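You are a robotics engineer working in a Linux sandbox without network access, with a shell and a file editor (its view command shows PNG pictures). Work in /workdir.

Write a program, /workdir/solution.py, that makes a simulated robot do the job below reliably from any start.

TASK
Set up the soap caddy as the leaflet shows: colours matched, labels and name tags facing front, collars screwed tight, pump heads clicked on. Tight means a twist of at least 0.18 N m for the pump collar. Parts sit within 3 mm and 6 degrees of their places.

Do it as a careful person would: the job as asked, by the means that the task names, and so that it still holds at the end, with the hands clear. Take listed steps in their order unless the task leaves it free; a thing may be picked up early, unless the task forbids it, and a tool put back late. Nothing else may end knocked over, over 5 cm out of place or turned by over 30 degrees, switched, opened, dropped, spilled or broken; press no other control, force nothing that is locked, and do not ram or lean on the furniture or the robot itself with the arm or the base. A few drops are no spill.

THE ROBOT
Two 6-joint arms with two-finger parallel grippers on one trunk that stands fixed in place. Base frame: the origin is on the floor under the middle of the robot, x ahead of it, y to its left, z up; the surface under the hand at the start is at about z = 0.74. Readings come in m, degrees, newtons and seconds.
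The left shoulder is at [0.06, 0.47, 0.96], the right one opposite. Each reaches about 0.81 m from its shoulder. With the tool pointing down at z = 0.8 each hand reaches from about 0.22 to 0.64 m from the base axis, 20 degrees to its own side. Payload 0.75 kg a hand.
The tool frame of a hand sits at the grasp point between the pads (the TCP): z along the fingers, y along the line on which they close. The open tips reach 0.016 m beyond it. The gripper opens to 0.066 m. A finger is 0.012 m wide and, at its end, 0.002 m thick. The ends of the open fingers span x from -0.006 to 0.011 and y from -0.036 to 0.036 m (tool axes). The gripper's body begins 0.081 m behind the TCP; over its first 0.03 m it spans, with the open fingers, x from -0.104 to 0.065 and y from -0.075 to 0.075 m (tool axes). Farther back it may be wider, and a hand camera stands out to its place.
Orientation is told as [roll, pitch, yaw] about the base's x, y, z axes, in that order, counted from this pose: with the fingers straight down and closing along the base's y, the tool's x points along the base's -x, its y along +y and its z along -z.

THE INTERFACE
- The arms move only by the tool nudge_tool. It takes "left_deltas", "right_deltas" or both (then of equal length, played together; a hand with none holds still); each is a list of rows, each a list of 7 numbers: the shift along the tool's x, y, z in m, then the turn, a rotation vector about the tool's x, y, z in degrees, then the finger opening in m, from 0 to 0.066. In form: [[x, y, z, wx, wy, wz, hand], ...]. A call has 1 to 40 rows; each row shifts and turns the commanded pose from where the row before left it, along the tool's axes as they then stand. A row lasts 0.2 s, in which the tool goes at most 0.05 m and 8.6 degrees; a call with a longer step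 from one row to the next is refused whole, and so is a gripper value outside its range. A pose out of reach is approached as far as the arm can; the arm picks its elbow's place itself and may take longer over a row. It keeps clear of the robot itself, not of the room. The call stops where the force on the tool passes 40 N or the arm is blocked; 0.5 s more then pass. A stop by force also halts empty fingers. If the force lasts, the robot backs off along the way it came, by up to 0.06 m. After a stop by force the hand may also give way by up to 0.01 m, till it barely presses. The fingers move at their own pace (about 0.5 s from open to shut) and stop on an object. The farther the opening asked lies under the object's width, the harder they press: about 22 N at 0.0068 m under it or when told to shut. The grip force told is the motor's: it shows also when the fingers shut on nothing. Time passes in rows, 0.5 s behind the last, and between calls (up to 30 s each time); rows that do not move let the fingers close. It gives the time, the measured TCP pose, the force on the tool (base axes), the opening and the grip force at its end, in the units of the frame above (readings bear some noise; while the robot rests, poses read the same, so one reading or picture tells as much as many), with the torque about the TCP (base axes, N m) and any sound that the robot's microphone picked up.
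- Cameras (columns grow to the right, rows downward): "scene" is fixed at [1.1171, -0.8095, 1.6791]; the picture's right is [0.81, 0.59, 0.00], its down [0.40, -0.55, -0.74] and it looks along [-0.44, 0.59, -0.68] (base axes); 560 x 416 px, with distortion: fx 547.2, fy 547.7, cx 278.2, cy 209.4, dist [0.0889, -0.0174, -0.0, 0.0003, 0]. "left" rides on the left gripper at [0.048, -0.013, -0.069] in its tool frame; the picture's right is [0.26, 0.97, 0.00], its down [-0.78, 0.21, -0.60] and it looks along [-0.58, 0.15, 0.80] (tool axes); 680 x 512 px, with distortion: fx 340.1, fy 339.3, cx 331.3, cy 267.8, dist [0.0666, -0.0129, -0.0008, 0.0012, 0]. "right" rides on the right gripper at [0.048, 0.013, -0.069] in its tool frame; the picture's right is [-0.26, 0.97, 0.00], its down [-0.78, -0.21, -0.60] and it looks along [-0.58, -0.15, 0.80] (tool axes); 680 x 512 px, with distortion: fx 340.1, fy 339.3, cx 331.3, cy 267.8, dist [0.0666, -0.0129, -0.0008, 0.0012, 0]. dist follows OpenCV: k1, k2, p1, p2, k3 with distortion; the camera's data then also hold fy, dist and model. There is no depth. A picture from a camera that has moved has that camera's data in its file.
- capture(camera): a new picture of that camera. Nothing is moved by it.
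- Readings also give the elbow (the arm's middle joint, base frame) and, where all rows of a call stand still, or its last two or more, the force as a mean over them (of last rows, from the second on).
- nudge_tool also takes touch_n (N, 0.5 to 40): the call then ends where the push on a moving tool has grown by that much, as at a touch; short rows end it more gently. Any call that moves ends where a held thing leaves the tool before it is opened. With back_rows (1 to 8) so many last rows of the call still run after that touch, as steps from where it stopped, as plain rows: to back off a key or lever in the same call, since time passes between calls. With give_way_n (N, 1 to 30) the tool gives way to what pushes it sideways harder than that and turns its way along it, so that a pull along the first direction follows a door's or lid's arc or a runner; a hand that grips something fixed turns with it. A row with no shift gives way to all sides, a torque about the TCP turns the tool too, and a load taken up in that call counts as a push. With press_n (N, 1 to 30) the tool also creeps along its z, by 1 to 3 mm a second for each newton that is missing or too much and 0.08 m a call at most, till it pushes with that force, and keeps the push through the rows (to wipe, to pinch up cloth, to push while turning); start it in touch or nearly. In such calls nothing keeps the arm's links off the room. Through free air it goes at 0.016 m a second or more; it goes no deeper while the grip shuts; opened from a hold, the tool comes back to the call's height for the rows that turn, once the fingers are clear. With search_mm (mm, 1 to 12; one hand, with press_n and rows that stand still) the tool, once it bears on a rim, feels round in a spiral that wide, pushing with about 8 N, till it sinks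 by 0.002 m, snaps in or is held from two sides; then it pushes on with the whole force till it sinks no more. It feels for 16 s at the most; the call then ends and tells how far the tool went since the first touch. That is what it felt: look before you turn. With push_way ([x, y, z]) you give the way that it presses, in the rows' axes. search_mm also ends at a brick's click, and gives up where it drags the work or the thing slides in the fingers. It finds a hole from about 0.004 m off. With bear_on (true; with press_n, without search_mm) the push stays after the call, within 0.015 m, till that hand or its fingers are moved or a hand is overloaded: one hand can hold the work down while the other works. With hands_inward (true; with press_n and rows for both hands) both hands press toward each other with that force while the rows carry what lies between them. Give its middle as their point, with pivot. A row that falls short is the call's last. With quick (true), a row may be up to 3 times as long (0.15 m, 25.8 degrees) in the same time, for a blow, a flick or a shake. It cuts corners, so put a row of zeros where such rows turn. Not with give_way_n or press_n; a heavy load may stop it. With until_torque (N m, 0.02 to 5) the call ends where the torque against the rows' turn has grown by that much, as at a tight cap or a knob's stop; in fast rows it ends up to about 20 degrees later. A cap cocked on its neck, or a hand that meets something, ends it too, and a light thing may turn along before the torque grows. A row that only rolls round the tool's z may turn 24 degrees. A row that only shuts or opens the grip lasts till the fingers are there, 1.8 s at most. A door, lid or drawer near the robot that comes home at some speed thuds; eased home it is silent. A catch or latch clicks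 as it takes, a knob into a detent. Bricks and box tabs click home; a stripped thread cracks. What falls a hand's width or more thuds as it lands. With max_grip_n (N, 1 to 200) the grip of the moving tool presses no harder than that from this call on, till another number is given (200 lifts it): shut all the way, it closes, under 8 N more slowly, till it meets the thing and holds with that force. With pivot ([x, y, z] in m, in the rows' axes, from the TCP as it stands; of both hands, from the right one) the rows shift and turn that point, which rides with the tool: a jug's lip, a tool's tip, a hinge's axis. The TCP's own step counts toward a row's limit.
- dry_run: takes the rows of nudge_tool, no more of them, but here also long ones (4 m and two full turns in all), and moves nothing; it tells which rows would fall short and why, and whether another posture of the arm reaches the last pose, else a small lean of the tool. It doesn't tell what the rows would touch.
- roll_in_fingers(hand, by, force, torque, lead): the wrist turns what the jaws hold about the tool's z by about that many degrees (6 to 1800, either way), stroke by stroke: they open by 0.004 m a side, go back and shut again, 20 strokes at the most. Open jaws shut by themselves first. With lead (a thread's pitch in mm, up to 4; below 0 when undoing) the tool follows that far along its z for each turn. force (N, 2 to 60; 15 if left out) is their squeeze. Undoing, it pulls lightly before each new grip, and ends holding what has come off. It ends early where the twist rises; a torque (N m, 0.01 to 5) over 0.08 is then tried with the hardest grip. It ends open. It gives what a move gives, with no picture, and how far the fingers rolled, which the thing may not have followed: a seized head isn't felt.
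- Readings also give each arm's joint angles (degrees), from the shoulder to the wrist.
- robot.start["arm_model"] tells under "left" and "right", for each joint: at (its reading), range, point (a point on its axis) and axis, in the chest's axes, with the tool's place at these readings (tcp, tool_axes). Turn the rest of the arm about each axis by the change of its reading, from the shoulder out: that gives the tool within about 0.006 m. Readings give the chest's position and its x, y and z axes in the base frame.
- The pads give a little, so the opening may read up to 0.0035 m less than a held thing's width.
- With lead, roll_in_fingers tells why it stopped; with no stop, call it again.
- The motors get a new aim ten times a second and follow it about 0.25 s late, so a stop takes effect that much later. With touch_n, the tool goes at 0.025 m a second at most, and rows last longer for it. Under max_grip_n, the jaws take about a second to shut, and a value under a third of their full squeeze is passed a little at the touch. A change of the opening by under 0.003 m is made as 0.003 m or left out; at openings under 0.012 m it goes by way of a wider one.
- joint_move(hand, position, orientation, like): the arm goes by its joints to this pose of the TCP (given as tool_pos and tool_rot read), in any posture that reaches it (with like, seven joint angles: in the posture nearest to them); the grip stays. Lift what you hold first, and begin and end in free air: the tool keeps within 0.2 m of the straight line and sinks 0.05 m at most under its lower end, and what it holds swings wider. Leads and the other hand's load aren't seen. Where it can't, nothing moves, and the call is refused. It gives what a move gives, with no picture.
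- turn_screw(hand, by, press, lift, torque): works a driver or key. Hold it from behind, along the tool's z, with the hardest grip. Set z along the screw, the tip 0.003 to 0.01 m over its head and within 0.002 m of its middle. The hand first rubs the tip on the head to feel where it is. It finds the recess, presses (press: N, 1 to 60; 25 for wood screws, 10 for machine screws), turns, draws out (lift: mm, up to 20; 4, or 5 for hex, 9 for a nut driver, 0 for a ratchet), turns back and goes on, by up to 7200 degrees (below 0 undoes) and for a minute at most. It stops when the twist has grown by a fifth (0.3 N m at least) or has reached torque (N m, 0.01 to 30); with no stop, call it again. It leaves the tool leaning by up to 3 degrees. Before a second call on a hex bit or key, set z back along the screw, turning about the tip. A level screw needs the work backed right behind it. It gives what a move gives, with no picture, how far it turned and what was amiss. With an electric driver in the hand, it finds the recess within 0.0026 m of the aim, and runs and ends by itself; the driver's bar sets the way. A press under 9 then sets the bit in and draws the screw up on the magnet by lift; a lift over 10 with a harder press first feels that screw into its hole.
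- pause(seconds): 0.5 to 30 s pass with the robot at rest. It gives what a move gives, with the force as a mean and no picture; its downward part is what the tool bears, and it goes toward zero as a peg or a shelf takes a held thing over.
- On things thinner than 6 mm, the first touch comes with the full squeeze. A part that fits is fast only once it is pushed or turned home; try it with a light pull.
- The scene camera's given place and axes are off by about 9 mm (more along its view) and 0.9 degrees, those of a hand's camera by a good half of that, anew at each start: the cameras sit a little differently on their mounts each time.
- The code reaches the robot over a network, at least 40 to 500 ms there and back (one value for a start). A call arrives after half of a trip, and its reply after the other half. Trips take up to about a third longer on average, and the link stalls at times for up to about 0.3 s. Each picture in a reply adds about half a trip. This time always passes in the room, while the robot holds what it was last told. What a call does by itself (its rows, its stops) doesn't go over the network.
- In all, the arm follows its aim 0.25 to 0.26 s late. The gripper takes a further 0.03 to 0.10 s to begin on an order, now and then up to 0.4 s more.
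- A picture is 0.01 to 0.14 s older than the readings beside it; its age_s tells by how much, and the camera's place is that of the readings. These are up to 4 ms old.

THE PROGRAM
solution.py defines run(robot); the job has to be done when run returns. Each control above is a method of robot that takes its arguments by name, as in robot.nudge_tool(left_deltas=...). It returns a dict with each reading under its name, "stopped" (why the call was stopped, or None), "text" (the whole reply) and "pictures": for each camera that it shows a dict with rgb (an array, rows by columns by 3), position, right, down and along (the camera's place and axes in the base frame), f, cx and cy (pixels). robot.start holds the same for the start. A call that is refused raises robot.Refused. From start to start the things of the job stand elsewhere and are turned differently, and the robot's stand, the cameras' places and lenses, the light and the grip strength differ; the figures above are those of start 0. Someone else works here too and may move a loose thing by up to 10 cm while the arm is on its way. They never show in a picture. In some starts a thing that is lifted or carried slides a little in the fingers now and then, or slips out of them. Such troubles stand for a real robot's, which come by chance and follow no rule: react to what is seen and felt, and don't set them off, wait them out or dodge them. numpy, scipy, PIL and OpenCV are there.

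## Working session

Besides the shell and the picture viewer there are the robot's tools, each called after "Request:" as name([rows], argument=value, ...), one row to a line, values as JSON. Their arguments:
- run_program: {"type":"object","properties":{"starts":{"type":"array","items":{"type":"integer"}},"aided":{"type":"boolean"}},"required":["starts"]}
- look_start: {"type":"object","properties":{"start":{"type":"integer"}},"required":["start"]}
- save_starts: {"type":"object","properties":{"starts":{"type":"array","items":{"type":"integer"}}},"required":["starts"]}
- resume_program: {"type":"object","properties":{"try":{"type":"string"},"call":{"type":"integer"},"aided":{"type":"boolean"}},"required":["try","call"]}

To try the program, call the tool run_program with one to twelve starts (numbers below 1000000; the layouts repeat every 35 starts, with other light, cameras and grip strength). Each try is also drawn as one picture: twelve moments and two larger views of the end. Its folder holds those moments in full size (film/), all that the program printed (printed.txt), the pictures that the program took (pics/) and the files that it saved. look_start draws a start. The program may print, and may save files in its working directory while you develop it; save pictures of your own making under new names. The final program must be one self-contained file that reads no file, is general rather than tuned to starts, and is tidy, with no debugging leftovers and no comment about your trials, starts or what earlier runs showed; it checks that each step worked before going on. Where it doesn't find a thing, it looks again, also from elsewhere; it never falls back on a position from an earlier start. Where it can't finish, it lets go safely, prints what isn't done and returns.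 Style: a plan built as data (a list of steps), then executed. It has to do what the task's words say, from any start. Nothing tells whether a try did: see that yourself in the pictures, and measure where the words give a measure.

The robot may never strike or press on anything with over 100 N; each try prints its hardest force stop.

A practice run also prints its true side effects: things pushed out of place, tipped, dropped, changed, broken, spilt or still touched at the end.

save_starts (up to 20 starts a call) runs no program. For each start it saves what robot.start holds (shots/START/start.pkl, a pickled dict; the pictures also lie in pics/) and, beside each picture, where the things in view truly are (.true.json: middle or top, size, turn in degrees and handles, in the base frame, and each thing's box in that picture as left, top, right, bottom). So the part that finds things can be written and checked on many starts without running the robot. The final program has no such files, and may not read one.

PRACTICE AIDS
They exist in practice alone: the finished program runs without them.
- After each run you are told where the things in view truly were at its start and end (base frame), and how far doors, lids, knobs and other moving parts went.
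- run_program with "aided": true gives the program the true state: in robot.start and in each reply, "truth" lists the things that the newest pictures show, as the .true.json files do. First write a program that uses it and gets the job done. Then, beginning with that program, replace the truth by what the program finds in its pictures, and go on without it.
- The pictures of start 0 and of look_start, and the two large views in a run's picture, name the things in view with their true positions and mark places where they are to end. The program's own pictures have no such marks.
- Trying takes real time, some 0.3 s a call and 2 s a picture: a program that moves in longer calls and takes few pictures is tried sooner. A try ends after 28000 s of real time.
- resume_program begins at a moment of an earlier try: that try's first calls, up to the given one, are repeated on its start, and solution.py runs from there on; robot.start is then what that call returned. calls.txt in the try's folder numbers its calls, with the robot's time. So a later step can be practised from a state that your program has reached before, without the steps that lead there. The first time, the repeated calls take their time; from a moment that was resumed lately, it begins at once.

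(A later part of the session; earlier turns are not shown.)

Request:
run_program(starts=[300,301,302,303,304,305,306,307,308,309,310,311], aided=true)

```text
start 300: the program ran to its end; ended at 2013 s after 976 calls; force stops 0; side effects: none; picture: runs/074_start300/film.png
truly, at the start (base frame, m): square pump bottle middle [0.477, -0.249, 0.803], turned 98.0 degrees; name tag middle [0.572, -0.165, 0.762], turned 89.0 degrees; dip tube pump middle [0.459, 0.259, 0.819], turned 90.0 degrees; lock clip middle [0.653, -0.335, 0.75], turned 89.0 degrees; square pump bottle middle [0.477, -0.164, 0.803], turned 84.0 degrees; name tag middle [0.571, -0.335, 0.762], turned 89.0 degrees; dip tube pump middle [0.459, 0.331, 0.819], turned 90.0 degrees; lock clip middle [0.654, -0.25, 0.75], turned 89.0 degrees; square pump bottle middle [0.476, -0.334, 0.803], turned 93.0 degrees; name tag middle [0.572, -0.25, 0.762], turned 89.0 degrees; dip tube pump middle [0.46, 0.403, 0.819], turned 90.0 degrees; lock clip middle [0.654, -0.165, 0.75], turned 89.0 degrees; pump collar middle [0.556, 0.246, 0.752], turned 90.0 degrees; press-on pump head middle [0.649, 0.248, 0.754], turned 105.0 degrees; pump collar middle [0.567, 0.323, 0.752], turned -85.0 degrees; press-on pump head middle [0.65, 0.328, 0.754], turned 80.0 degrees
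truly, at the end (base frame, m): square pump bottle middle [0.472, -0.06, 0.807], turned 90.0 degrees; name tag middle [0.517, -0.059, 0.778], turned 90.0 degrees; lock clip middle [0.479, -0.059, 0.878], turned 92.0 degrees; square pump bottle middle [0.471, 0.012, 0.807], turned 90.0 degrees; name tag middle [0.517, 0.012, 0.778], turned 90.0 degrees; dip tube pump middle [0.472, 0.013, 0.827], turned 124.0 degrees; lock clip middle [0.478, 0.012, 0.878], turned 89.0 degrees; square pump bottle middle [0.471, 0.084, 0.807], turned 90.0 degrees; name tag middle [0.517, 0.084, 0.778], turned 90.0 degrees; dip tube pump middle [0.472, 0.084, 0.827], turned -27.0 degrees; lock clip middle [0.478, 0.084, 0.878], turned 90.0 degrees; pump collar middle [0.472, -0.06, 0.864], turned -43.0 degrees; press-on pump head middle [0.485, -0.06, 0.896], turned 89.0 degrees; pump collar middle [0.471, 0.012, 0.864], turned -37.0 degrees; press-on pump head middle [0.486, 0.013, 0.896], turned 90.0 degrees; pump collar middle [0.471, 0.084, 0.864], turned 76.0 degrees

start 301: the program ran to its end; ended at 2034 s after 1001 calls; force stops 0; side effects: none; picture: runs/074_start301/film.png
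truly, at the start (base frame, m): square pump bottle middle [0.491, -0.312, 0.803], turned 99.0 degrees; name tag middle [0.585, -0.226, 0.762], turned 91.0 degrees; dip tube pump middle [0.462, 0.195, 0.819], turned 91.0 degrees; lock clip middle [0.669, -0.395, 0.75], turned 91.0 degrees; square pump bottle middle [0.49, -0.227, 0.803], turned 85.0 degrees; name tag middle [0.587, -0.396, 0.762], turned 91.0 degrees; dip tube pump middle [0.461, 0.267, 0.819], turned 91.0 degrees; lock clip middle [0.668, -0.31, 0.75], turned 91.0 degrees; square pump bottle middle [0.492, -0.397, 0.803], turned 95.0 degrees; name tag middle [0.586, -0.311, 0.762], turned 91.0 degrees; dip tube pump middle [0.46, 0.339, 0.819], turned 91.0 degrees; lock clip middle [0.667, -0.225, 0.75], turned 91.0 degrees; pump collar middle [0.559, 0.184, 0.752], turned 91.0 degrees; press-on pump head middle [0.652, 0.188, 0.754], turned 106.0 degrees; pump collar middle [0.558, 0.269, 0.752], turned 91.0 degrees; press-on pump head middle [0.617, 0.278, 0.754], turned -94.0 degrees
truly, at the end (base frame, m): square pump bottle middle [0.474, -0.094, 0.807], turned 89.0 degrees; name tag middle [0.52, -0.095, 0.778], turned 89.0 degrees; lock clip middle [0.481, -0.094, 0.878], turned 88.0 degrees; square pump bottle middle [0.476, -0.022, 0.807], turned 89.0 degrees; name tag middle [0.521, -0.023, 0.778], turned 88.0 degrees; lock clip middle [0.483, -0.023, 0.878], turned 85.0 degrees; square pump bottle middle [0.477, 0.05, 0.807], turned 89.0 degrees; name tag middle [0.523, 0.048, 0.778], turned 89.0 degrees; dip tube pump middle [0.478, 0.049, 0.827], turned -29.0 degrees; lock clip middle [0.484, 0.05, 0.878], turned 90.0 degrees; pump collar middle [0.474, -0.094, 0.864], turned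 -73.0 degrees; press-on pump head middle [0.488, -0.094, 0.896], turned 89.0 degrees; pump collar middle [0.476, -0.022, 0.864], turned -41.0 degrees; press-on pump head middle [0.49, -0.023, 0.896], turned 88.0 degrees; pump collar middle [0.477, 0.05, 0.864], turned 139.0 degrees; press-on pump head middle [0.491, 0.049, 0.896], turned 89.0 degrees

start 302: the program ran to its end; ended at 1874 s after 851 calls; force stops 0; side effects: none; picture: runs/074_start302/film.png
truly, at the start (base frame, m): square pump bottle middle [0.481, -0.15, 0.803], turned 98.0 degrees; name tag middle [0.576, -0.065, 0.762], turned 90.0 degrees; dip tube pump middle [0.461, 0.358, 0.819], turned 90.0 degrees; lock clip middle [0.658, -0.235, 0.75], turned 90.0 degrees; square pump bottle middle [0.481, -0.065, 0.803], turned 84.0 degrees; name tag middle [0.576, -0.235, 0.762], turned 90.0 degrees; dip tube pump middle [0.461, 0.43, 0.819], turned 90.0 degrees; lock clip middle [0.658, -0.15, 0.75], turned 90.0 degrees; square pump bottle middle [0.481, -0.235, 0.803], turned 94.0 degrees; name tag middle [0.576, -0.15, 0.762], turned 90.0 degrees; dip tube pump middle [0.461, 0.502, 0.819], turned 90.0 degrees; lock clip middle [0.658, -0.065, 0.75], turned 90.0 degrees; pump collar middle [0.558, 0.345, 0.752], turned 90.0 degrees; press-on pump head middle [0.651, 0.348, 0.754], turned 105.0 degrees; pump collar middle [0.558, 0.43, 0.752], turned 90.0 degrees; press-on pump head middle [0.651, 0.427, 0.754], turned 80.0 degrees
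truly, at the end (base frame, m): square pump bottle middle [0.472, 0.073, 0.807], turned 83.0 degrees; name tag middle [0.517, 0.067, 0.778], turned 83.0 degrees; dip tube pump middle [0.472, 0.073, 0.827], turned 142.0 degrees; lock clip middle [0.657, -0.235, 0.75], turned 90.0 degrees; square pump bottle middle [0.481, 0.144, 0.807], turned 82.0 degrees; name tag middle [0.526, 0.139, 0.778], turned 83.0 degrees; dip tube pump middle [0.481, 0.144, 0.827], turned -99.0 degrees; lock clip middle [0.657, -0.15, 0.75], turned 90.0 degrees; square pump bottle middle [0.489, 0.216, 0.807], turned 83.0 degrees; name tag middle [0.534, 0.21, 0.778], turned 83.0 degrees; dip tube pump middle [0.489, 0.216, 0.827], turned -160.0 degrees; lock clip middle [0.657, -0.065, 0.75], turned 90.0 degrees; pump collar middle [0.472, 0.073, 0.864], turned 10.0 degrees; press-on pump head middle [0.651, 0.348, 0.754], turned 105.0 degrees; pump collar middle [0.481, 0.144, 0.864], turned 6.0 degrees; press-on pump head middle [0.651, 0.427, 0.754], turned 80.0 degrees
Could not put a collar on the purple bottle: not found: collar.
Not done: put a collar on the purple bottle; screw the purple bottle's collar tight; slide the purple lock clip on; slide the orange lock clip on; slide the teal lock clip on; see that the teal lock clip sits right; click a head onto the teal bottle; see that the orange lock clip sits right; click a head onto the orange bottle; see that the purple lock clip sits right; click a head onto the purple bottle; see that the teal bottle's head faces front; see that the orange bottle's head faces front; see that the purple bottle's head faces front; see that the purple lock clip is still on; see that the orange lock clip is still on; see that the teal lock clip is still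 on; take the hands away

start 303: the program ran to its end; ended at 1844 s after 1030 calls; force stops 0; side effects: none; picture: runs/074_start303/film.png
truly, at the start (base frame, m): square pump bottle middle [0.48, -0.362, 0.803], turned 98.0 degrees; name tag middle [0.575, -0.278, 0.762], turned 90.0 degrees; dip tube pump middle [0.459, 0.146, 0.819], turned 90.0 degrees; lock clip middle [0.657, -0.448, 0.75], turned 90.0 degrees; square pump bottle middle [0.48, -0.277, 0.803], turned 84.0 degrees; name tag middle [0.575, -0.448, 0.762], turned 90.0 degrees; dip tube pump middle [0.459, 0.218, 0.819], turned 90.0 degrees; lock clip middle [0.657, -0.363, 0.75], turned 90.0 degrees; square pump bottle middle [0.48, -0.447, 0.803], turned 94.0 degrees; name tag middle [0.575, -0.363, 0.762], turned 90.0 degrees; dip tube pump middle [0.459, 0.29, 0.819], turned 90.0 degrees; lock clip middle [0.657, -0.278, 0.75], turned 90.0 degrees; pump collar middle [0.556, 0.133, 0.752], turned 90.0 degrees; press-on pump head middle [0.649, 0.136, 0.754], turned 105.0 degrees; pump collar middle [0.556, 0.218, 0.752], turned 90.0 degrees; press-on pump head middle [0.65, 0.215, 0.754], turned 80.0 degrees
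truly, at the end (base frame, m): square pump bottle middle [0.462, -0.108, 0.807], turned 87.0 degrees; name tag middle [0.508, -0.11, 0.778], turned 87.0 degrees; lock clip middle [0.471, -0.108, 0.878], turned 89.0 degrees; square pump bottle middle [0.466, -0.036, 0.807], turned 87.0 degrees; name tag middle [0.511, -0.039, 0.778], turned 87.0 degrees; dip tube pump middle [0.465, -0.036, 0.827], turned 147.0 degrees; lock clip middle [0.472, -0.036, 0.878], turned 85.0 degrees; square pump bottle middle [0.469, 0.036, 0.807], turned 87.0 degrees; name tag middle [0.515, 0.033, 0.778], turned 87.0 degrees; dip tube pump middle [0.469, 0.036, 0.827], turned 144.0 degrees; lock clip middle [0.475, 0.035, 0.878], turned 87.0 degrees; pump collar middle [0.462, -0.108, 0.864], turned -73.0 degrees; press-on pump head middle [0.476, -0.108, 0.896], turned 88.0 degrees; pump collar middle [0.466, -0.036, 0.864], turned -46.0 degrees; press-on pump head middle [0.479, -0.036, 0.896], turned 89.0 degrees; pump collar middle [0.469, 0.036, 0.864], turned 79.0 degrees

start 304: the program ran to its end; ended at 1879 s after 1033 calls; force stops 0; side effects: none; picture: runs/074_start304/film.png
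truly, at the start (base frame, m): square pump bottle middle [0.476, -0.253, 0.803], turned 99.0 degrees; name tag middle [0.57, -0.167, 0.762], turned 91.0 degrees; dip tube pump middle [0.449, 0.255, 0.819], turned 91.0 degrees; lock clip middle [0.654, -0.336, 0.75], turned 91.0 degrees; square pump bottle middle [0.475, -0.168, 0.803], turned 85.0 degrees; name tag middle [0.572, -0.337, 0.762], turned 91.0 degrees; dip tube pump middle [0.448, 0.327, 0.819], turned 91.0 degrees; lock clip middle [0.653, -0.251, 0.75], turned 91.0 degrees; square pump bottle middle [0.477, -0.338, 0.803], turned 95.0 degrees; name tag middle [0.571, -0.252, 0.762], turned 91.0 degrees; dip tube pump middle [0.447, 0.399, 0.819], turned 91.0 degrees; lock clip middle [0.652, -0.166, 0.75], turned 91.0 degrees; pump collar middle [0.546, 0.243, 0.752], turned 91.0 degrees; press-on pump head middle [0.639, 0.247, 0.754], turned 106.0 degrees; pump collar middle [0.545, 0.328, 0.752], turned 91.0 degrees; press-on pump head middle [0.632, 0.313, 0.754], turned 96.0 degrees
truly, at the end (base frame, m): square pump bottle middle [0.454, -0.055, 0.807], turned 88.0 degrees; name tag middle [0.499, -0.055, 0.778], turned 88.0 degrees; lock clip middle [0.46, -0.054, 0.878], turned 92.0 degrees; square pump bottle middle [0.455, 0.018, 0.807], turned 88.0 degrees; name tag middle [0.5, 0.016, 0.778], turned 88.0 degrees; dip tube pump middle [0.455, 0.017, 0.827], turned -32.0 degrees; lock clip middle [0.462, 0.018, 0.878], turned 88.0 degrees; square pump bottle middle [0.457, 0.09, 0.807], turned 87.0 degrees; name tag middle [0.503, 0.088, 0.778], turned 88.0 degrees; dip tube pump middle [0.457, 0.09, 0.827], turned -65.0 degrees; lock clip middle [0.464, 0.09, 0.878], turned 87.0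 degrees; pump collar middle [0.454, -0.055, 0.864], turned -44.0 degrees; press-on pump head middle [0.467, -0.055, 0.896], turned 88.0 degrees; pump collar middle [0.455, 0.018, 0.864], turned -15.0 degrees; press-on pump head middle [0.469, 0.017, 0.896], turned 88.0 degrees; pump collar middle [0.457, 0.09, 0.864], turned 77.0 degrees

start 305: the program ran to its end; ended at 1901 s after 1018 calls; force stops 0; side effects: none; picture: runs/074_start305/film.png
truly, at the start (base frame, m): square pump bottle middle [0.485, -0.259, 0.803], turned 98.0 degrees; name tag middle [0.58, -0.173, 0.762], turned 90.0 degrees; dip tube pump middle [0.46, 0.249, 0.819], turned 90.0 degrees; lock clip middle [0.663, -0.343, 0.75], turned 90.0 degrees; square pump bottle middle [0.485, -0.174, 0.803], turned 84.0 degrees; name tag middle [0.581, -0.343, 0.762], turned 90.0 degrees; dip tube pump middle [0.46, 0.321, 0.819], turned 90.0 degrees; lock clip middle [0.662, -0.258, 0.75], turned 90.0 degrees; square pump bottle middle [0.486, -0.344, 0.803], turned 94.0 degrees; name tag middle [0.58, -0.258, 0.762], turned 90.0 degrees; dip tube pump middle [0.459, 0.393, 0.819], turned 90.0 degrees; lock clip middle [0.662, -0.173, 0.75], turned 90.0 degrees; pump collar middle [0.557, 0.237, 0.752], turned 90.0 degrees; press-on pump head middle [0.651, 0.241, 0.754], turned 105.0 degrees; pump collar middle [0.557, 0.322, 0.752], turned 90.0 degrees; press-on pump head middle [0.65, 0.32, 0.754], turned 80.0 degrees
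truly, at the end (base frame, m): square pump bottle middle [0.475, -0.08, 0.807], turned 90.0 degrees; name tag middle [0.52, -0.079, 0.778], turned 91.0 degrees; lock clip middle [0.482, -0.08, 0.878], turned 91.0 degrees; square pump bottle middle [0.473, -0.008, 0.807], turned 91.0 degrees; name tag middle [0.518, -0.007, 0.778], turned 91.0 degrees; lock clip middle [0.48, -0.007, 0.878], turned 90.0 degrees; square pump bottle middle [0.471, 0.064, 0.807], turned 91.0 degrees; name tag middle [0.517, 0.065, 0.778], turned 91.0 degrees; dip tube pump middle [0.472, 0.064, 0.827], turned -90.0 degrees; lock clip middle [0.478, 0.064, 0.878], turned 92.0 degrees; pump collar middle [0.475, -0.08, 0.864], turned -38.0 degrees; press-on pump head middle [0.488, -0.08, 0.896], turned 91.0 degrees; pump collar middle [0.473, -0.008, 0.864], turned 79.0 degrees; press-on pump head middle [0.487, -0.007, 0.897], turned 92.0 degrees; pump collar middle [0.471, 0.064, 0.864], turned 22.0 degrees; press-on pump head middle [0.485, 0.064, 0.896], turned 90.0 degrees

start 306: the program ran to its end; ended at 1827 s after 980 calls; force stops 0; side effects: none; picture: runs/074_start306/film.png
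truly, at the start (base frame, m): square pump bottle middle [0.49, -0.256, 0.803], turned 100.0 degrees; name tag middle [0.582, -0.168, 0.762], turned 92.0 degrees; dip tube pump middle [0.452, 0.251, 0.819], turned 92.0 degrees; lock clip middle [0.669, -0.335, 0.75], turned 92.0 degrees; square pump bottle middle [0.487, -0.171, 0.803], turned 86.0 degrees; name tag middle [0.588, -0.338, 0.762], turned 92.0 degrees; dip tube pump middle [0.449, 0.323, 0.819], turned 92.0 degrees; lock clip middle [0.667, -0.25, 0.75], turned 92.0 degrees; square pump bottle middle [0.492, -0.341, 0.803], turned 96.0 degrees; name tag middle [0.585, -0.253, 0.762], turned 92.0 degrees; dip tube pump middle [0.447, 0.395, 0.819], turned 92.0 degrees; lock clip middle [0.664, -0.165, 0.75], turned 92.0 degrees; pump collar middle [0.549, 0.241, 0.752], turned 92.0 degrees; press-on pump head middle [0.642, 0.248, 0.754], turned 107.0 degrees; pump collar middle [0.546, 0.326, 0.752], turned 92.0 degrees; press-on pump head middle [0.615, 0.336, 0.754], turned 77.0 degrees
truly, at the end (base frame, m): square pump bottle middle [0.469, -0.074, 0.807], turned 94.0 degrees; name tag middle [0.514, -0.07, 0.778], turned 94.0 degrees; lock clip middle [0.476, -0.073, 0.878], turned 94.0 degrees; square pump bottle middle [0.464, -0.001, 0.807], turned 94.0 degrees; name tag middle [0.509, 0.001, 0.778], turned 94.0 degrees; dip tube pump middle [0.463, -0.001, 0.827], turned 127.0 degrees; lock clip middle [0.471, -0.001, 0.878], turned 92.0 degrees; square pump bottle middle [0.459, 0.07, 0.807], turned 94.0 degrees; name tag middle [0.504, 0.073, 0.778], turned 94.0 degrees; lock clip middle [0.466, 0.071, 0.878], turned 96.0 degrees; pump collar middle [0.469, -0.074, 0.864], turned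 -68.0 degrees; press-on pump head middle [0.483, -0.072, 0.896], turned 93.0 degrees; pump collar middle [0.464, -0.001, 0.864], turned -9.0 degrees; press-on pump head middle [0.477, 0.0, 0.896], turned 94.0 degrees; pump collar middle [0.459, 0.07, 0.864], turned 22.0 degrees; press-on pump head middle [0.473, 0.071, 0.896], turned 96.0 degrees

start 307: the program ran to its end; ended at 1744 s after 944 calls; force stops 0; side effects: none; picture: runs/074_start307/film.png
truly, at the start (base frame, m): square pump bottle middle [0.467, -0.245, 0.803], turned 97.0 degrees; name tag middle [0.563, -0.161, 0.762], turned 89.0 degrees; dip tube pump middle [0.452, 0.263, 0.819], turned 89.0 degrees; lock clip middle [0.643, -0.332, 0.75], turned 89.0 degrees; square pump bottle middle [0.468, -0.16, 0.803], turned 83.0 degrees; name tag middle [0.561, -0.331, 0.762], turned 89.0 degrees; dip tube pump middle [0.453, 0.335, 0.819], turned 89.0 degrees; lock clip middle [0.644, -0.247, 0.75], turned 89.0 degrees; square pump bottle middle [0.466, -0.33, 0.803], turned 93.0 degrees; name tag middle [0.562, -0.246, 0.762], turned 89.0 degrees; dip tube pump middle [0.454, 0.407, 0.819], turned 89.0 degrees; lock clip middle [0.645, -0.162, 0.75], turned 89.0 degrees; pump collar middle [0.549, 0.249, 0.752], turned 89.0 degrees; press-on pump head middle [0.642, 0.251, 0.754], turned 104.0 degrees; pump collar middle [0.55, 0.334, 0.752], turned 89.0 degrees; press-on pump head middle [0.643, 0.331, 0.754], turned 79.0 degrees
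truly, at the end (base frame, m): square pump bottle middle [0.463, -0.056, 0.807], turned 90.0 degrees; name tag middle [0.509, -0.056, 0.778], turned 90.0 degrees; lock clip middle [0.47, -0.056, 0.878], turned 88.0 degrees; square pump bottle middle [0.463, 0.016, 0.807], turned 90.0 degrees; name tag middle [0.508, 0.016, 0.778], turned 91.0 degrees; dip tube pump middle [0.463, 0.015, 0.827], turned -27.0 degrees; lock clip middle [0.471, 0.016, 0.878], turned 90.0 degrees; square pump bottle middle [0.462, 0.087, 0.807], turned 90.0 degrees; name tag middle [0.507, 0.088, 0.778], turned 90.0 degrees; lock clip middle [0.469, 0.087, 0.878], turned 90.0 degrees; pump collar middle [0.463, -0.056, 0.864], turned -69.0 degrees; press-on pump head middle [0.477, -0.056, 0.896], turned 90.0 degrees; pump collar middle [0.463, 0.016, 0.864], turned -21.0 degrees; press-on pump head middle [0.477, 0.015, 0.896], turned 90.0 degrees; pump collar middle [0.462, 0.087, 0.864], turned 81.0 degrees; press-on pump head middle [0.476, 0.087, 0.896], turned 90.0 degrees

start 308: the program ran to its end; ended at 2507 s after 1184 calls; force stops 0; side effects: none; picture: runs/074_start308/film.png
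truly, at the start (base frame, m): square pump bottle middle [0.497, -0.167, 0.803], turned 99.0 degrees; name tag middle [0.59, -0.08, 0.762], turned 91.0 degrees; dip tube pump middle [0.462, 0.34, 0.819], turned 92.0 degrees; lock clip middle [0.676, -0.248, 0.75], turned 91.0 degrees; square pump bottle middle [0.495, -0.082, 0.803], turned 85.0 degrees; name tag middle [0.594, -0.25, 0.762], turned 91.0 degrees; dip tube pump middle [0.46, 0.412, 0.819], turned 92.0 degrees; lock clip middle [0.674, -0.163, 0.75], turned 91.0 degrees; square pump bottle middle [0.499, -0.252, 0.803], turned 96.0 degrees; name tag middle [0.592, -0.165, 0.762], turned 91.0 degrees; dip tube pump middle [0.458, 0.484, 0.819], turned 92.0 degrees; lock clip middle [0.672, -0.078, 0.75], turned 91.0 degrees; pump collar middle [0.559, 0.329, 0.752], turned 92.0 degrees; press-on pump head middle [0.652, 0.335, 0.754], turned 107.0 degrees; pump collar middle [0.557, 0.414, 0.752], turned 92.0 degrees; press-on pump head middle [0.65, 0.415, 0.754], turned 82.0 degrees
truly, at the end (base frame, m): square pump bottle middle [0.481, 0.068, 0.807], turned 94.0 degrees; name tag middle [0.525, 0.072, 0.778], turned 94.0 degrees; lock clip middle [0.489, 0.068, 0.878], turned 94.0 degrees; square pump bottle middle [0.476, 0.14, 0.807], turned 94.0 degrees; name tag middle [0.521, 0.144, 0.778], turned 94.0 degrees; lock clip middle [0.484, 0.141, 0.878], turned 94.0 degrees; square pump bottle middle [0.471, 0.212, 0.807], turned 95.0 degrees; name tag middle [0.515, 0.215, 0.778], turned 94.0 degrees; lock clip middle [0.477, 0.212, 0.878], turned 96.0 degrees; pump collar middle [0.481, 0.068, 0.864], turned 91.0 degrees; press-on pump head middle [0.495, 0.069, 0.896], turned 95.0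 degrees; pump collar middle [0.476, 0.14, 0.864], turned 82.0 degrees; press-on pump head middle [0.49, 0.141, 0.896], turned 95.0 degrees; pump collar middle [0.471, 0.212, 0.864], turned -125.0 degrees; press-on pump head middle [0.484, 0.212, 0.896], turned 93.0 degrees; yellow pyjama top middle [0.577, -0.404, 0.775], its own corners (two of the hem, then the upper outer ends) [[0.649, -0.406, 0.742], [0.591, -0.407, 0.741], [0.536, -0.315, 0.744], [0.64, -0.467, 0.741]], the middle of its top edge [0.478, -0.384, 0.742], 19% lying open

start 309: the program ran to its end; ended at 1514 s after 749 calls; force stops 0; side effects: none; picture: runs/074_start309/film.png
truly, at the start (base frame, m): square pump bottle middle [0.441, -0.164, 0.803], turned 99.0 degrees; name tag middle [0.535, -0.078, 0.762], turned 91.0 degrees; dip tube pump middle [0.411, 0.343, 0.819], turned 91.0 degrees; lock clip middle [0.62, -0.246, 0.75], turned 91.0 degrees; square pump bottle middle [0.44, -0.079, 0.803], turned 85.0 degrees; name tag middle [0.538, -0.248, 0.762], turned 91.0 degrees; dip tube pump middle [0.41, 0.415, 0.819], turned 91.0 degrees; lock clip middle [0.619, -0.161, 0.75], turned 91.0 degrees; square pump bottle middle [0.443, -0.249, 0.803], turned 95.0 degrees; name tag middle [0.537, -0.163, 0.762], turned 91.0 degrees; dip tube pump middle [0.409, 0.487, 0.819], turned 91.0 degrees; lock clip middle [0.617, -0.076, 0.75], turned 91.0 degrees; pump collar middle [0.508, 0.332, 0.752], turned 91.0 degrees; press-on pump head middle [0.601, 0.337, 0.754], turned 106.0 degrees; pump collar middle [0.507, 0.417, 0.752], turned 91.0 degrees; press-on pump head middle [0.6, 0.416, 0.754], turned 81.0 degrees
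truly, at the end (base frame, m): square pump bottle middle [0.429, 0.022, 0.807], turned 89.0 degrees; name tag middle [0.474, 0.021, 0.778], turned 89.0 degrees; dip tube pump middle [0.429, 0.022, 0.827], turned -85.0 degrees; lock clip middle [0.619, -0.247, 0.75], turned 91.0 degrees; square pump bottle middle [0.431, 0.093, 0.807], turned 88.0 degrees; name tag middle [0.476, 0.093, 0.778], turned 89.0 degrees; dip tube pump middle [0.43, 0.093, 0.827], turned -148.0 degrees; lock clip middle [0.618, -0.162, 0.75], turned 91.0 degrees; square pump bottle middle [0.432, 0.165, 0.807], turned 89.0 degrees; name tag middle [0.478, 0.164, 0.778], turned 89.0 degrees; dip tube pump middle [0.433, 0.165, 0.827], turned -166.0 degrees; lock clip middle [0.617, -0.077, 0.75], turned 91.0 degrees; pump collar middle [0.429, 0.022, 0.864], turned 17.0 degrees; press-on pump head middle [0.602, 0.337, 0.754], turned 106.0 degrees; pump collar middle [0.431, 0.093, 0.864], turned 14.0 degrees; press-on pump head middle [0.6, 0.416, 0.754], turned 81.0 degrees
Could not screw the purple bottle's collar tight: the collar is not tight.
Not done: screw the purple bottle's collar tight; slide the purple lock clip on; slide the orange lock clip on; slide the teal lock clip on; see that the teal lock clip sits right; click a head onto the teal bottle; see that the orange lock clip sits right; click a head onto the orange bottle; see that the purple lock clip sits right; click a head onto the purple bottle; see that the teal bottle's head faces front; see that the orange bottle's head faces front; see that the purple bottle's head faces front; see that the purple lock clip is still on; see that the orange lock clip is still on; see that the teal lock clip is still on; take the hands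 away

start 310: the program ran to its end; ended at 2335 s after 1135 calls; force stops 0; side effects: none; picture: runs/074_start310/film.png
truly, at the start (base frame, m): square pump bottle middle [0.471, -0.143, 0.803], turned 97.0 degrees; name tag middle [0.568, -0.06, 0.762], turned 89.0 degrees; dip tube pump middle [0.46, 0.365, 0.819], turned 89.0 degrees; lock clip middle [0.647, -0.232, 0.75], turned 89.0 degrees; square pump bottle middle [0.473, -0.059, 0.803], turned 83.0 degrees; name tag middle [0.565, -0.23, 0.762], turned 89.0 degrees; dip tube pump middle [0.461, 0.437, 0.819], turned 89.0 degrees; lock clip middle [0.648, -0.147, 0.75], turned 89.0 degrees; square pump bottle middle [0.47, -0.228, 0.803], turned 93.0 degrees; name tag middle [0.566, -0.145, 0.762], turned 89.0 degrees; dip tube pump middle [0.462, 0.509, 0.819], turned 89.0 degrees; lock clip middle [0.65, -0.062, 0.75], turned 89.0 degrees; pump collar middle [0.556, 0.35, 0.752], turned 89.0 degrees; press-on pump head middle [0.649, 0.352, 0.754], turned 104.0 degrees; pump collar middle [0.558, 0.435, 0.752], turned 89.0 degrees; press-on pump head middle [0.651, 0.431, 0.754], turned 79.0 degrees
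truly, at the end (base frame, m): square pump bottle middle [0.466, 0.076, 0.807], turned 89.0 degrees; name tag middle [0.511, 0.075, 0.778], turned 89.0 degrees; dip tube pump middle [0.466, 0.076, 0.827], turned -83.0 degrees; lock clip middle [0.473, 0.076, 0.878], turned 87.0 degrees; square pump bottle middle [0.467, 0.148, 0.807], turned 89.0 degrees; name tag middle [0.512, 0.147, 0.778], turned 89.0 degrees; lock clip middle [0.473, 0.147, 0.878], turned 90.0 degrees; square pump bottle middle [0.468, 0.22, 0.807], turned 88.0 degrees; name tag middle [0.514, 0.219, 0.778], turned 89.0 degrees; lock clip middle [0.474, 0.219, 0.878], turned 89.0 degrees; pump collar middle [0.466, 0.076, 0.864], turned 72.0 degrees; press-on pump head middle [0.479, 0.075, 0.896], turned 88.0 degrees; pump collar middle [0.467, 0.148, 0.864], turned 76.0 degrees; press-on pump head middle [0.48, 0.147, 0.896], turned 88.0 degrees; pump collar middle [0.468, 0.22, 0.864], turned -132.0 degrees; press-on pump head middle [0.481, 0.219, 0.896], turned 88.0 degrees

start 311: the program ran to its end; ended at 2465 s after 1153 calls; force stops 0; side effects: none; picture: runs/074_start311/film.png
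truly, at the start (base frame, m): square pump bottle middle [0.541, -0.264, 0.803], turned 100.0 degrees; name tag middle [0.633, -0.176, 0.762], turned 92.0 degrees; dip tube pump middle [0.502, 0.243, 0.819], turned 92.0 degrees; lock clip middle [0.721, -0.343, 0.75], turned 92.0 degrees; square pump bottle middle [0.538, -0.179, 0.803], turned 86.0 degrees; name tag middle [0.639, -0.346, 0.762], turned 92.0 degrees; dip tube pump middle [0.5, 0.315, 0.819], turned 92.0 degrees; lock clip middle [0.718, -0.258, 0.75], turned 92.0 degrees; square pump bottle middle [0.544, -0.349, 0.803], turned 96.0 degrees; name tag middle [0.636, -0.261, 0.762], turned 92.0 degrees; dip tube pump middle [0.497, 0.387, 0.819], turned 92.0 degrees; lock clip middle [0.715, -0.173, 0.75], turned 92.0 degrees; pump collar middle [0.6, 0.233, 0.752], turned 92.0 degrees; press-on pump head middle [0.693, 0.24, 0.754], turned 107.0 degrees; pump collar middle [0.602, 0.338, 0.752], turned -97.0 degrees; press-on pump head middle [0.69, 0.319, 0.754], turned 82.0 degrees
truly, at the end (base frame, m): square pump bottle middle [0.525, -0.07, 0.807], turned 94.0 degrees; name tag middle [0.57, -0.067, 0.778], turned 94.0 degrees; lock clip middle [0.533, -0.069, 0.878], turned 95.0 degrees; square pump bottle middle [0.52, 0.002, 0.807], turned 94.0 degrees; name tag middle [0.565, 0.006, 0.778], turned 94.0 degrees; lock clip middle [0.528, 0.003, 0.878], turned 96.0 degrees; square pump bottle middle [0.515, 0.074, 0.807], turned 94.0 degrees; name tag middle [0.56, 0.077, 0.778], turned 94.0 degrees; dip tube pump middle [0.516, 0.074, 0.827], turned -23.0 degrees; lock clip middle [0.522, 0.074, 0.878], turned 94.0 degrees; pump collar middle [0.525, -0.07, 0.864], turned -73.0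 degrees; press-on pump head middle [0.54, -0.069, 0.896], turned 93.0 degrees; pump collar middle [0.52, 0.002, 0.864], turned 132.0 degrees; press-on pump head middle [0.533, 0.004, 0.896], turned 93.0 degrees; pump collar middle [0.515, 0.074, 0.864], turned 83.0 degrees; press-on pump head middle [0.529, 0.075, 0.896], turned 94.0 degrees
```

```bash
cd /workdir; for s in 302 309; do echo "=== $s"; awk '/^STEP 19 /{p=1} p' runs/074_start$s/log.txt | cut -c1-230 | grep -av "^      hit" | head -90; done
```

```text
=== 302
STEP 19 put a collar on the purple bottle call 735 t 1649.8 cpu 306
   review teal tag
   look 251 locate tool [-0.35 -0.42 -2.07  0.09  0.04 -0.19] l tray:0.49 pump:0.37 pump:0.44 caddy:0.21 purple bottle:0.44 teal tag:0.38 0.7s
   look 252 locate tool [ 0.07  0.37 -1.5   0.02  0.09  0.06] l pump:0.43 pump:0.30 caddy:0.26 teal bottle:0.33 purple bottle:0.30 collar:0.32 0.4s
== collar left lean 0 az 75 down w31.0 cost 0.01 [-50.98  72.82 124.03] passes 0
   look 253 sighted tool [-0.04 -0.2   0.71  0.01  0.07  0.01] l  0.1s
   look 254 sighted tool [-0.43  0.13  0.2   0.02  0.15  0.06] l  0.1s
   look 255 grasp tool [-0.21 -0.3   0.11 -0.03  0.09  0.04] l  0.1s
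   look 256 held [np.float64(0.87), np.float64(0.83), np.float64(0.75), np.float64(0.85)] [ 0.62  0.03 -0.27  0.01  1.03 -0.08]
   look 258 held2 [np.float64(0.86), np.float64(0.8), np.float64(0.8), np.float64(0.85)] [ 0.36  0.13  0.18 -0.26  0.88  0.57]
   look 259 line_up tool [-0.08 -0.09  0.41 -0.04  0.03  0.01] l tray:0.21 pump:0.22 pump:0.16 caddy:0.11 purple bottle:0.16 collar:0.88 0.5s
      own [-1.78  0.56 43.94  0.01 -0.24 -0.38] [ 0.48  0.09 -0.04 -0.27  0.94  0.77] truth-belief [ 11.77 -69.56 -51.89]
   look 260 line_up tool [ 0.12 -0.2   0.59  0.05 -0.05  0.02] r pump:0.25 pump:0.30 pump:0.18 caddy:0.30 teal bottle:0.48 purple bottle:0.18 collar:0.48 collar:0.94 0.4s
      obs [-2.13  0.63 42.24  0.19 -0.16 -0.47] [ 0.89  0.03  1.62 -0.38  1.1   0.84] truth-belief [ 12.11 -69.68 -50.18]
   look 262 held2 [np.float64(0.47), np.float64(0.48), np.float64(0.45), np.float64(0.56)] [-0.36  0.05 -1.9   0.15  3.46 -0.01]
      home [ 0.39 -0.3   1.67  1.07  2.53  0.94] t=1699.5 F=[0.2 0.1 6.2] M=[0.16 0.08 0.  ] w=30.4/30.3 truth-belief [  9.24 -68.8   -9.58]
   look 263 sighted tool [ 0.01 -0.06 -0.01 -0.02  0.01 -0.03] l pump:0.29 caddy:0.12 orange bottle:0.01 purple bottle:0.29 purple tag:0.01 collar:0.25 0.5s
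TROUBLE put a collar on the purple bottle : the collar is not where it was 766
   review collar
   look 264 locate tool [ 0.2   0.09 -0.52  0.02 -0.05  0.07] l pump:0.33 caddy:0.15 purple bottle:0.35 purple tag:0.03 collar:0.35 0.4s
   look 265 locate tool [-0.05 -0.18 -0.23 -0.04  0.06  0.06] l pump:0.06 caddy:0.15 collar:0.45 0.3s
   look 266 locate tool [ 0.13 -0.21 -0.56 -0.14 -0.13  0.03] r pump:0.15 pump:0.21 caddy:0.11 purple bottle:0.40 collar:0.19 collar:0.40 0.6s
   look 267 survey tool [ 0.34 -0.16 -0.36 -0.01 -0.09 -0.01] l tray:0.86 leaflet:0.98 rack:0.93 pump:0.47 pump:0.21 caddy:0.24 teal bottle:0.21 purple bottle:0.21 0.5s
   look 268 survey tool [-0.06  0.19 -0.14 -0.03  0.17  0.34] l tray:0.84 leaflet:0.77 rack:0.97 pump:0.02 pump:0.33 caddy:0.21 purple bottle:0.33 0.7s
   look 269 survey tool [ 0.4   0.24  0.05  0.   -0.04  0.1 ] l tray:0.81 tray:0.97 leaflet:1.00 rack:0.83 pump:0.24 pump:0.15 caddy:0.22 purple bottle:0.15 0.6s
   look 273 survey tool [-0.02 -0.3   0.14  0.03 -0.02 -0.07] l tray:0.92 tray:0.87 leaflet:0.97 rack:0.92 pump:0.43 pump:0.31 caddy:0.26 purple bottle:0.31 0.9s
   look 274 survey tool [-0.2   0.27 -0.26  0.12  0.06 -0.01] l tray:0.91 leaflet:0.93 rack:0.94 pump:0.47 pump:0.31 caddy:0.24 purple bottle:0.31 0.5s
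   look 275 survey tool [-0.08 -0.11 -0.4  -0.07  0.05  0.02] l tray:0.75 leaflet:0.94 rack:0.97 pump:0.41 caddy:0.14 purple bottle:0.41 0.3s
   look 279 survey tool [ 0.04 -0.14  0.19 -0.06  0.07  0.08] l tray:0.94 tray:0.74 leaflet:0.76 rack:0.73 pump:0.30 pump:0.36 caddy:0.25 purple bottle:0.36 orange tag:0.48 0.6s
   look 280 survey tool [-0.47 -0.02 -0.74  0.03  0.18 -0.01] l tray:1.00 tray:0.93 leaflet:0.67 pump:0.28 pump:0.17 caddy:0.25 orange bottle:0.35 purple bottle:0.18 0.5s
   look 281 survey tool [ 0.41  0.28 -0.15  0.02 -0.04  0.1 ] l tray:0.99 tray:1.00 leaflet:0.94 pump:0.38 pump:0.27 pump:0.06 caddy:0.19 purple bottle:0.11 0.6s
   look 285 survey tool [-0.13 -0.37 -0.18 -0.21 -0.13 -0.11] r tray:1.00 tray:0.87 leaflet:1.00 pump:0.30 pump:0.38 caddy:0.20 purple bottle:0.38 0.8s
   look 286 survey tool [ 0.59  0.38 -0.54  0.1  -0.17 -0.16] r tray:1.00 leaflet:1.00 pump:0.30 caddy:0.24 0.5s
   look 287 survey tool [-1.21 -0.35 -0.52 -0.1   0.26  0.2 ] r tray:0.84 leaflet:0.96 caddy:0.23 0.2s
   look 291 survey tool [-0.14  0.3   0.07  0.12 -0.02 -0.07] l tray:1.00 tray:0.95 rack:0.89 pump:0.37 caddy:0.31 teal bottle:0.18 purple bottle:0.37 0.7s
   look 292 survey tool [ 0.29  0.   -0.02  0.06 -0.13 -0.15] l tray:0.99 rack:0.91 0.1s
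   look 293 survey tool [ 0.07  0.23 -0.02 -0.1  -0.03  0.07] l tray:0.87 leaflet:0.64 rack:0.97 caddy:0.26 0.2s
   look 297 survey tool [-0.06  0.29 -0.08  0.14 -0.08 -0.1 ] l tray:0.95 caddy:0.20 orange bottle:0.23 purple bottle:0.09 0.3s
   look 298 survey tool [ 0.2   0.65 -0.24  0.19 -0.07 -0.04] l tray:1.00 0.1s
   look 299 survey tool [-0.36  0.17 -0.59  0.02  0.12  0.01] l tray:1.00 tray:1.00 caddy:0.37 teal bottle:0.40 orange bottle:0.19 0.5s
   look 303 survey tool [-0.18 -0.19  0.09 -0.06  0.01  0.08] r tray:1.00 tray:0.83 caddy:0.26 teal bottle:0.47 orange bottle:0.09 purple bottle:0.36 0.5s
   look 304 survey tool [ 0.43 -0.33 -0.23 -0.1  -0.14  0.02] r tray:1.00 0.1s
   look 305 survey tool [-0.2   0.29  0.27  0.16  0.12  0.03] r tray:1.00 tray:0.96 caddy:0.12 orange bottle:0.08 purple bottle:0.03 orange clip:0.45 0.4s
   look 309 survey tool [-0.49  0.88  0.32  0.08  0.   -0.06] l tray:0.65 leaflet:0.92 rack:0.89 caddy:0.24 orange bottle:0.04 purple bottle:0.03 0.4s
   look 310 survey tool [-0.15  0.17 -0.28  0.06  0.04 -0.01] l tray:0.86 leaflet:0.65 rack:1.00 0.1s
   look 311 survey tool [-0.2  -0.02 -0.09 -0.    0.06 -0.02] l tray:0.87 rack:0.94 0.1s
   look 315 survey tool [-0.25 -0.56 -0.47 -0.16  0.11  0.01] r tray:1.00 tray:0.87 caddy:0.31 orange bottle:0.10 purple bottle:0.05 0.5s
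   look 316 survey tool [ 0.44 -0.32 -0.05 -0.13 -0.14  0.1 ] r tray:1.00 0.1s
   look 317 survey tool [ 0.07 -0.09 -0.22  0.1   0.07 -0.04] r tray:0.95 leaflet:0.91 caddy:0.31 orange bottle:0.00 0.4s
   look 321 survey tool [-0.24  0.02 -0.32 -0.03  0.08  0.02] l tray:1.00 0.1s
   look 322 survey tool [-0.46 -0.17 -0.72 -0.06  0.14  0.  ] l tray:1.00 0.1s
   look 323 survey tool [-0.52  0.03 -0.18  0.01  0.15 -0.01] l tray:1.00 0.1s
   look 327 survey tool [-0.15 -1.79 -0.67 -0.14  0.11 -0.04] r tray:0.99 leaflet:0.98 caddy:0.33 0.2s
   look 328 survey tool [ 0.03 -0.16  0.68 -0.03 -0.2   0.06] r tray:1.00 0.1s
   look 329 survey tool [ 0.6  -0.35 -0.37 -0.14 -0.12 -0.04] r tray:0.95 leaflet:0.83 0.1s
   look 333 survey tool [-0.47 -0.32 -0.44 -0.14  0.07  0.11] r tray:1.00 0.1s
   look 334 survey tool [ 0.5  -0.54 -1.12 -0.2  -0.13 -0.  ] r tray:1.00 0.1s
   look 335 survey tool [-0.12 -0.53  0.64  0.08  0.03  0.04] r tray:1.00 caddy:0.31 0.1s
FAILED Could not put a collar on the purple bottle: not found: collar.
STEP 36 take the hands away call 847 t 1860.7 cpu 338
SAVED s37 call 851
FAILED Not done: put a collar on the purple bottle; screw the purple bottle's collar tight; slide the purple lock clip on; slide the orange lock clip on; slide the teal lock clip on; see that the teal lock clip sits right; click a
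DONE call 851 t 1874.3 cpu 338
=== 309
STEP 19 put a collar on the purple bottle call 645 t 1344.1 cpu 216
== collar left lean 0 az 92 down w31.0 cost 0.01 [-57.02  37.55 123.99] passes 0
   look 216 sighted tool [ 0.03  0.33  0.65  0.13  0.13 -0.1 ] l  0.1s
   look 217 sighted tool [-0.4   0.09  0.22  0.01  0.19  0.06] l  0.1s
   look 218 grasp tool [-0.5  -0.07  0.12 -0.02  0.22  0.02] l  0.1s
   look 219 held [np.float64(0.85), np.float64(0.81), np.float64(0.76), np.float64(0.84)] [ 0.62  0.09 -1.26 -0.02  1.15 -0.21]
   look 221 held2 [np.float64(0.95), np.float64(0.9), np.float64(0.8), np.float64(0.91)] [ 0.57  0.06 -1.39 -0.03  0.45 -0.26]
   look 222 line_up tool [-0.05  0.15  0.19  0.01  0.02 -0.  ] l pump:0.35 caddy:0.12 purple bottle:0.35 purple tag:0.22 collar:0.95 0.5s
      own [-0.66  0.4  43.09  0.15  0.13  0.35] [ 0.65  0.03 -1.5   0.06  0.49 -0.36] truth-belief [ 11.8  -70.93 -51.02]
   look 223 line_up tool [-0.04  0.02 -0.18 -0.06 -0.01 -0.01] r pump:0.20 pump:0.35 pump:0.28 caddy:0.20 purple bottle:0.28 teal tag:0.18 collar:0.77 0.7s
      obs [-0.45 -0.15 41.85 -2.64 -1.14  0.02] [ 0.08 -0.01 -0.31  0.36 -2.56 -0.04] truth-belief [ 11.72 -70.82 -49.77]
   look 225 held2 [np.float64(0.27), np.float64(0.26), np.float64(0.37), np.float64(0.29)] [ -4.86   0.04   7.59   3.59 -26.46   6.07]
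      home [  8.42  -5.1    4.3  -23.01 -10.39  -6.11] t=1381.0 F=[ 1.3  0.5 17.8] M=[ 0.18 -0.04  0.01] w=29.5/33.4 truth-belief [  3.59 -69.15 -11.5 ]
   look 226 sighted tool [-0.14  0.    0.27  0.01  0.03 -0.02] l pump:0.08 caddy:0.07 purple bottle:0.29 purple tag:0.30 collar:0.29 0.6s
TROUBLE put a collar on the purple bottle : the collar is not where it was 672
   review collar
   look 227 locate tool [-0.18  0.15  0.32  0.    0.08  0.04] l pump:0.25 pump:0.17 caddy:0.08 purple bottle:0.29 orange tag:0.41 purple tag:0.32 collar:0.29 0.9s
   look 228 locate tool [0.06 0.16 0.19 0.08 0.02 0.07] l pump:0.43 pump:0.29 caddy:0.13 orange tag:0.45 0.7s
SAVED s20 call 679
STEP 20 screw the purple bottle's collar tight call 679 t 1399.8 cpu 224
   stroke left 37 0.0
   look 229 sighted tool [ 0.16  0.53 -0.02  0.12 -0.02  0.18] l pump:0.41 caddy:0.17 0.4s
   look 230 sighted tool [-0.12 -0.06 -0.25 -0.01  0.06 -0.03] l pump:0.18 pump:0.35 caddy:0.07 purple bottle:0.37 collar:0.37 0.4s
TROUBLE screw the purple bottle's collar tight : the collar is not where it was 684
   review collar
   look 231 locate tool [ 0.09  0.02  0.12 -0.01 -0.01 -0.01] l pump:0.37 pump:0.44 caddy:0.14 purple bottle:0.44 collar:0.44 0.5s
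   look 232 locate tool [ 0.28  0.22 -0.03  0.13 -0.15 -0.06] l pump:0.14 caddy:0.18 teal tag:0.27 collar:0.47 0.7s
   stroke left 37 0.0
   look 233 sighted tool [ 0.23  0.25 -0.35  0.04 -0.01  0.07] l pump:0.47 caddy:0.15 0.4s
   look 234 sighted tool [-0.16 -0.07 -0.01 -0.02  0.06  0.03] l pump:0.09 pump:0.37 caddy:0.06 purple bottle:0.40 collar:0.40 0.4s
   look 235 sighted tool [-0.08  0.03  0.2   0.02  0.01 -0.04] l pump:0.24 caddy:0.15 purple bottle:0.49 collar:0.49 0.5s
   tightened False 277 [] [  0.   0. 120.   0.   0. -60.] truth-belief [ 10.97 -71.87 -12.06]
TROUBLE screw the purple bottle's collar tight : the collar is not tight 700
   stroke left 37 0.0
   look 236 sighted tool [-0.02  0.5  -0.18  0.12  0.   -0.  ] l pump:0.17 caddy:0.16 0.4s
   look 237 sighted tool [-0.19 -0.08 -0.14 -0.02  0.08  0.05] l pump:0.10 pump:0.18 caddy:0.08 purple bottle:0.47 collar:0.47 0.4s
   look 238 sighted tool [-0.09 -0.06  0.17 -0.01  0.02 -0.01] l pump:0.28 caddy:0.14 purple bottle:0.36 collar:0.36 0.5s
   tightened False 277 [] [  0.   0. 120.   0.   0. -60.] truth-belief [ 10.91 -71.85 -12.05]
TROUBLE screw the purple bottle's collar tight : the collar is not tight 712
   stroke left 37 0.0
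   look 239 sighted tool [-0.01  0.22 -0.13  0.05  0.03  0.04] l caddy:0.15 collar:0.36 0.3s
   look 240 sighted tool [-0.01  0.13 -0.06  0.03  0.03  0.01] l pump:0.38 pump:0.13 caddy:0.07 purple bottle:0.47 collar:0.47 0.6s
   look 241 sighted tool [-0.17  0.01  0.02  0.01  0.06  0.04] l pump:0.04 pump:0.32 caddy:0.09 0.5s
   look 242 sighted tool [ 0.1   0.09  0.05  0.02 -0.03 -0.01] l pump:0.17 caddy:0.16 purple bottle:0.48 collar:0.48 0.3s
   tightened False 241 [-0.01] [  0.     0.   118.41   0.     0.   -60.  ] truth-belief [ 10.89 -71.83 -10.46]
TROUBLE screw the purple bottle's collar tight : the collar is not tight 732
   stroke left 37 0.0
   look 243 sighted tool [ 0.02 -0.03 -0.01 -0.01  0.02  0.02] l pump:0.47 caddy:0.17 0.3s
   look 244 sighted tool [-0.04  0.18 -0.12  0.04  0.04  0.02] l pump:0.05 pump:0.19 caddy:0.08 purple bottle:0.49 collar:0.49 0.6s
   look 245 sighted tool [-0.09 -0.03  0.16 -0.    0.02  0.  ] l pump:0.40 pump:0.20 caddy:0.15 0.5s
   tightened False 241 [] [  0.     0.   118.41   0.     0.   -60.  ] truth-belief [ 10.83 -71.84 -10.45]
TROUBLE screw the purple bottle's collar tight : the collar is not tight 744
FAILED Could not screw the purple bottle's collar tight: the collar is not tight.
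STEP 36 take the hands away call 744 t 1503.6 cpu 234
SAVED s37 call 749
FAILED Not done: screw the purple bottle's collar tight; slide the purple lock clip on; slide the orange lock clip on; slide the teal lock clip on; see that the teal lock clip sits right; click a head onto the teal bottle; see tha
DONE call 749 t 1514.1 cpu 234
```

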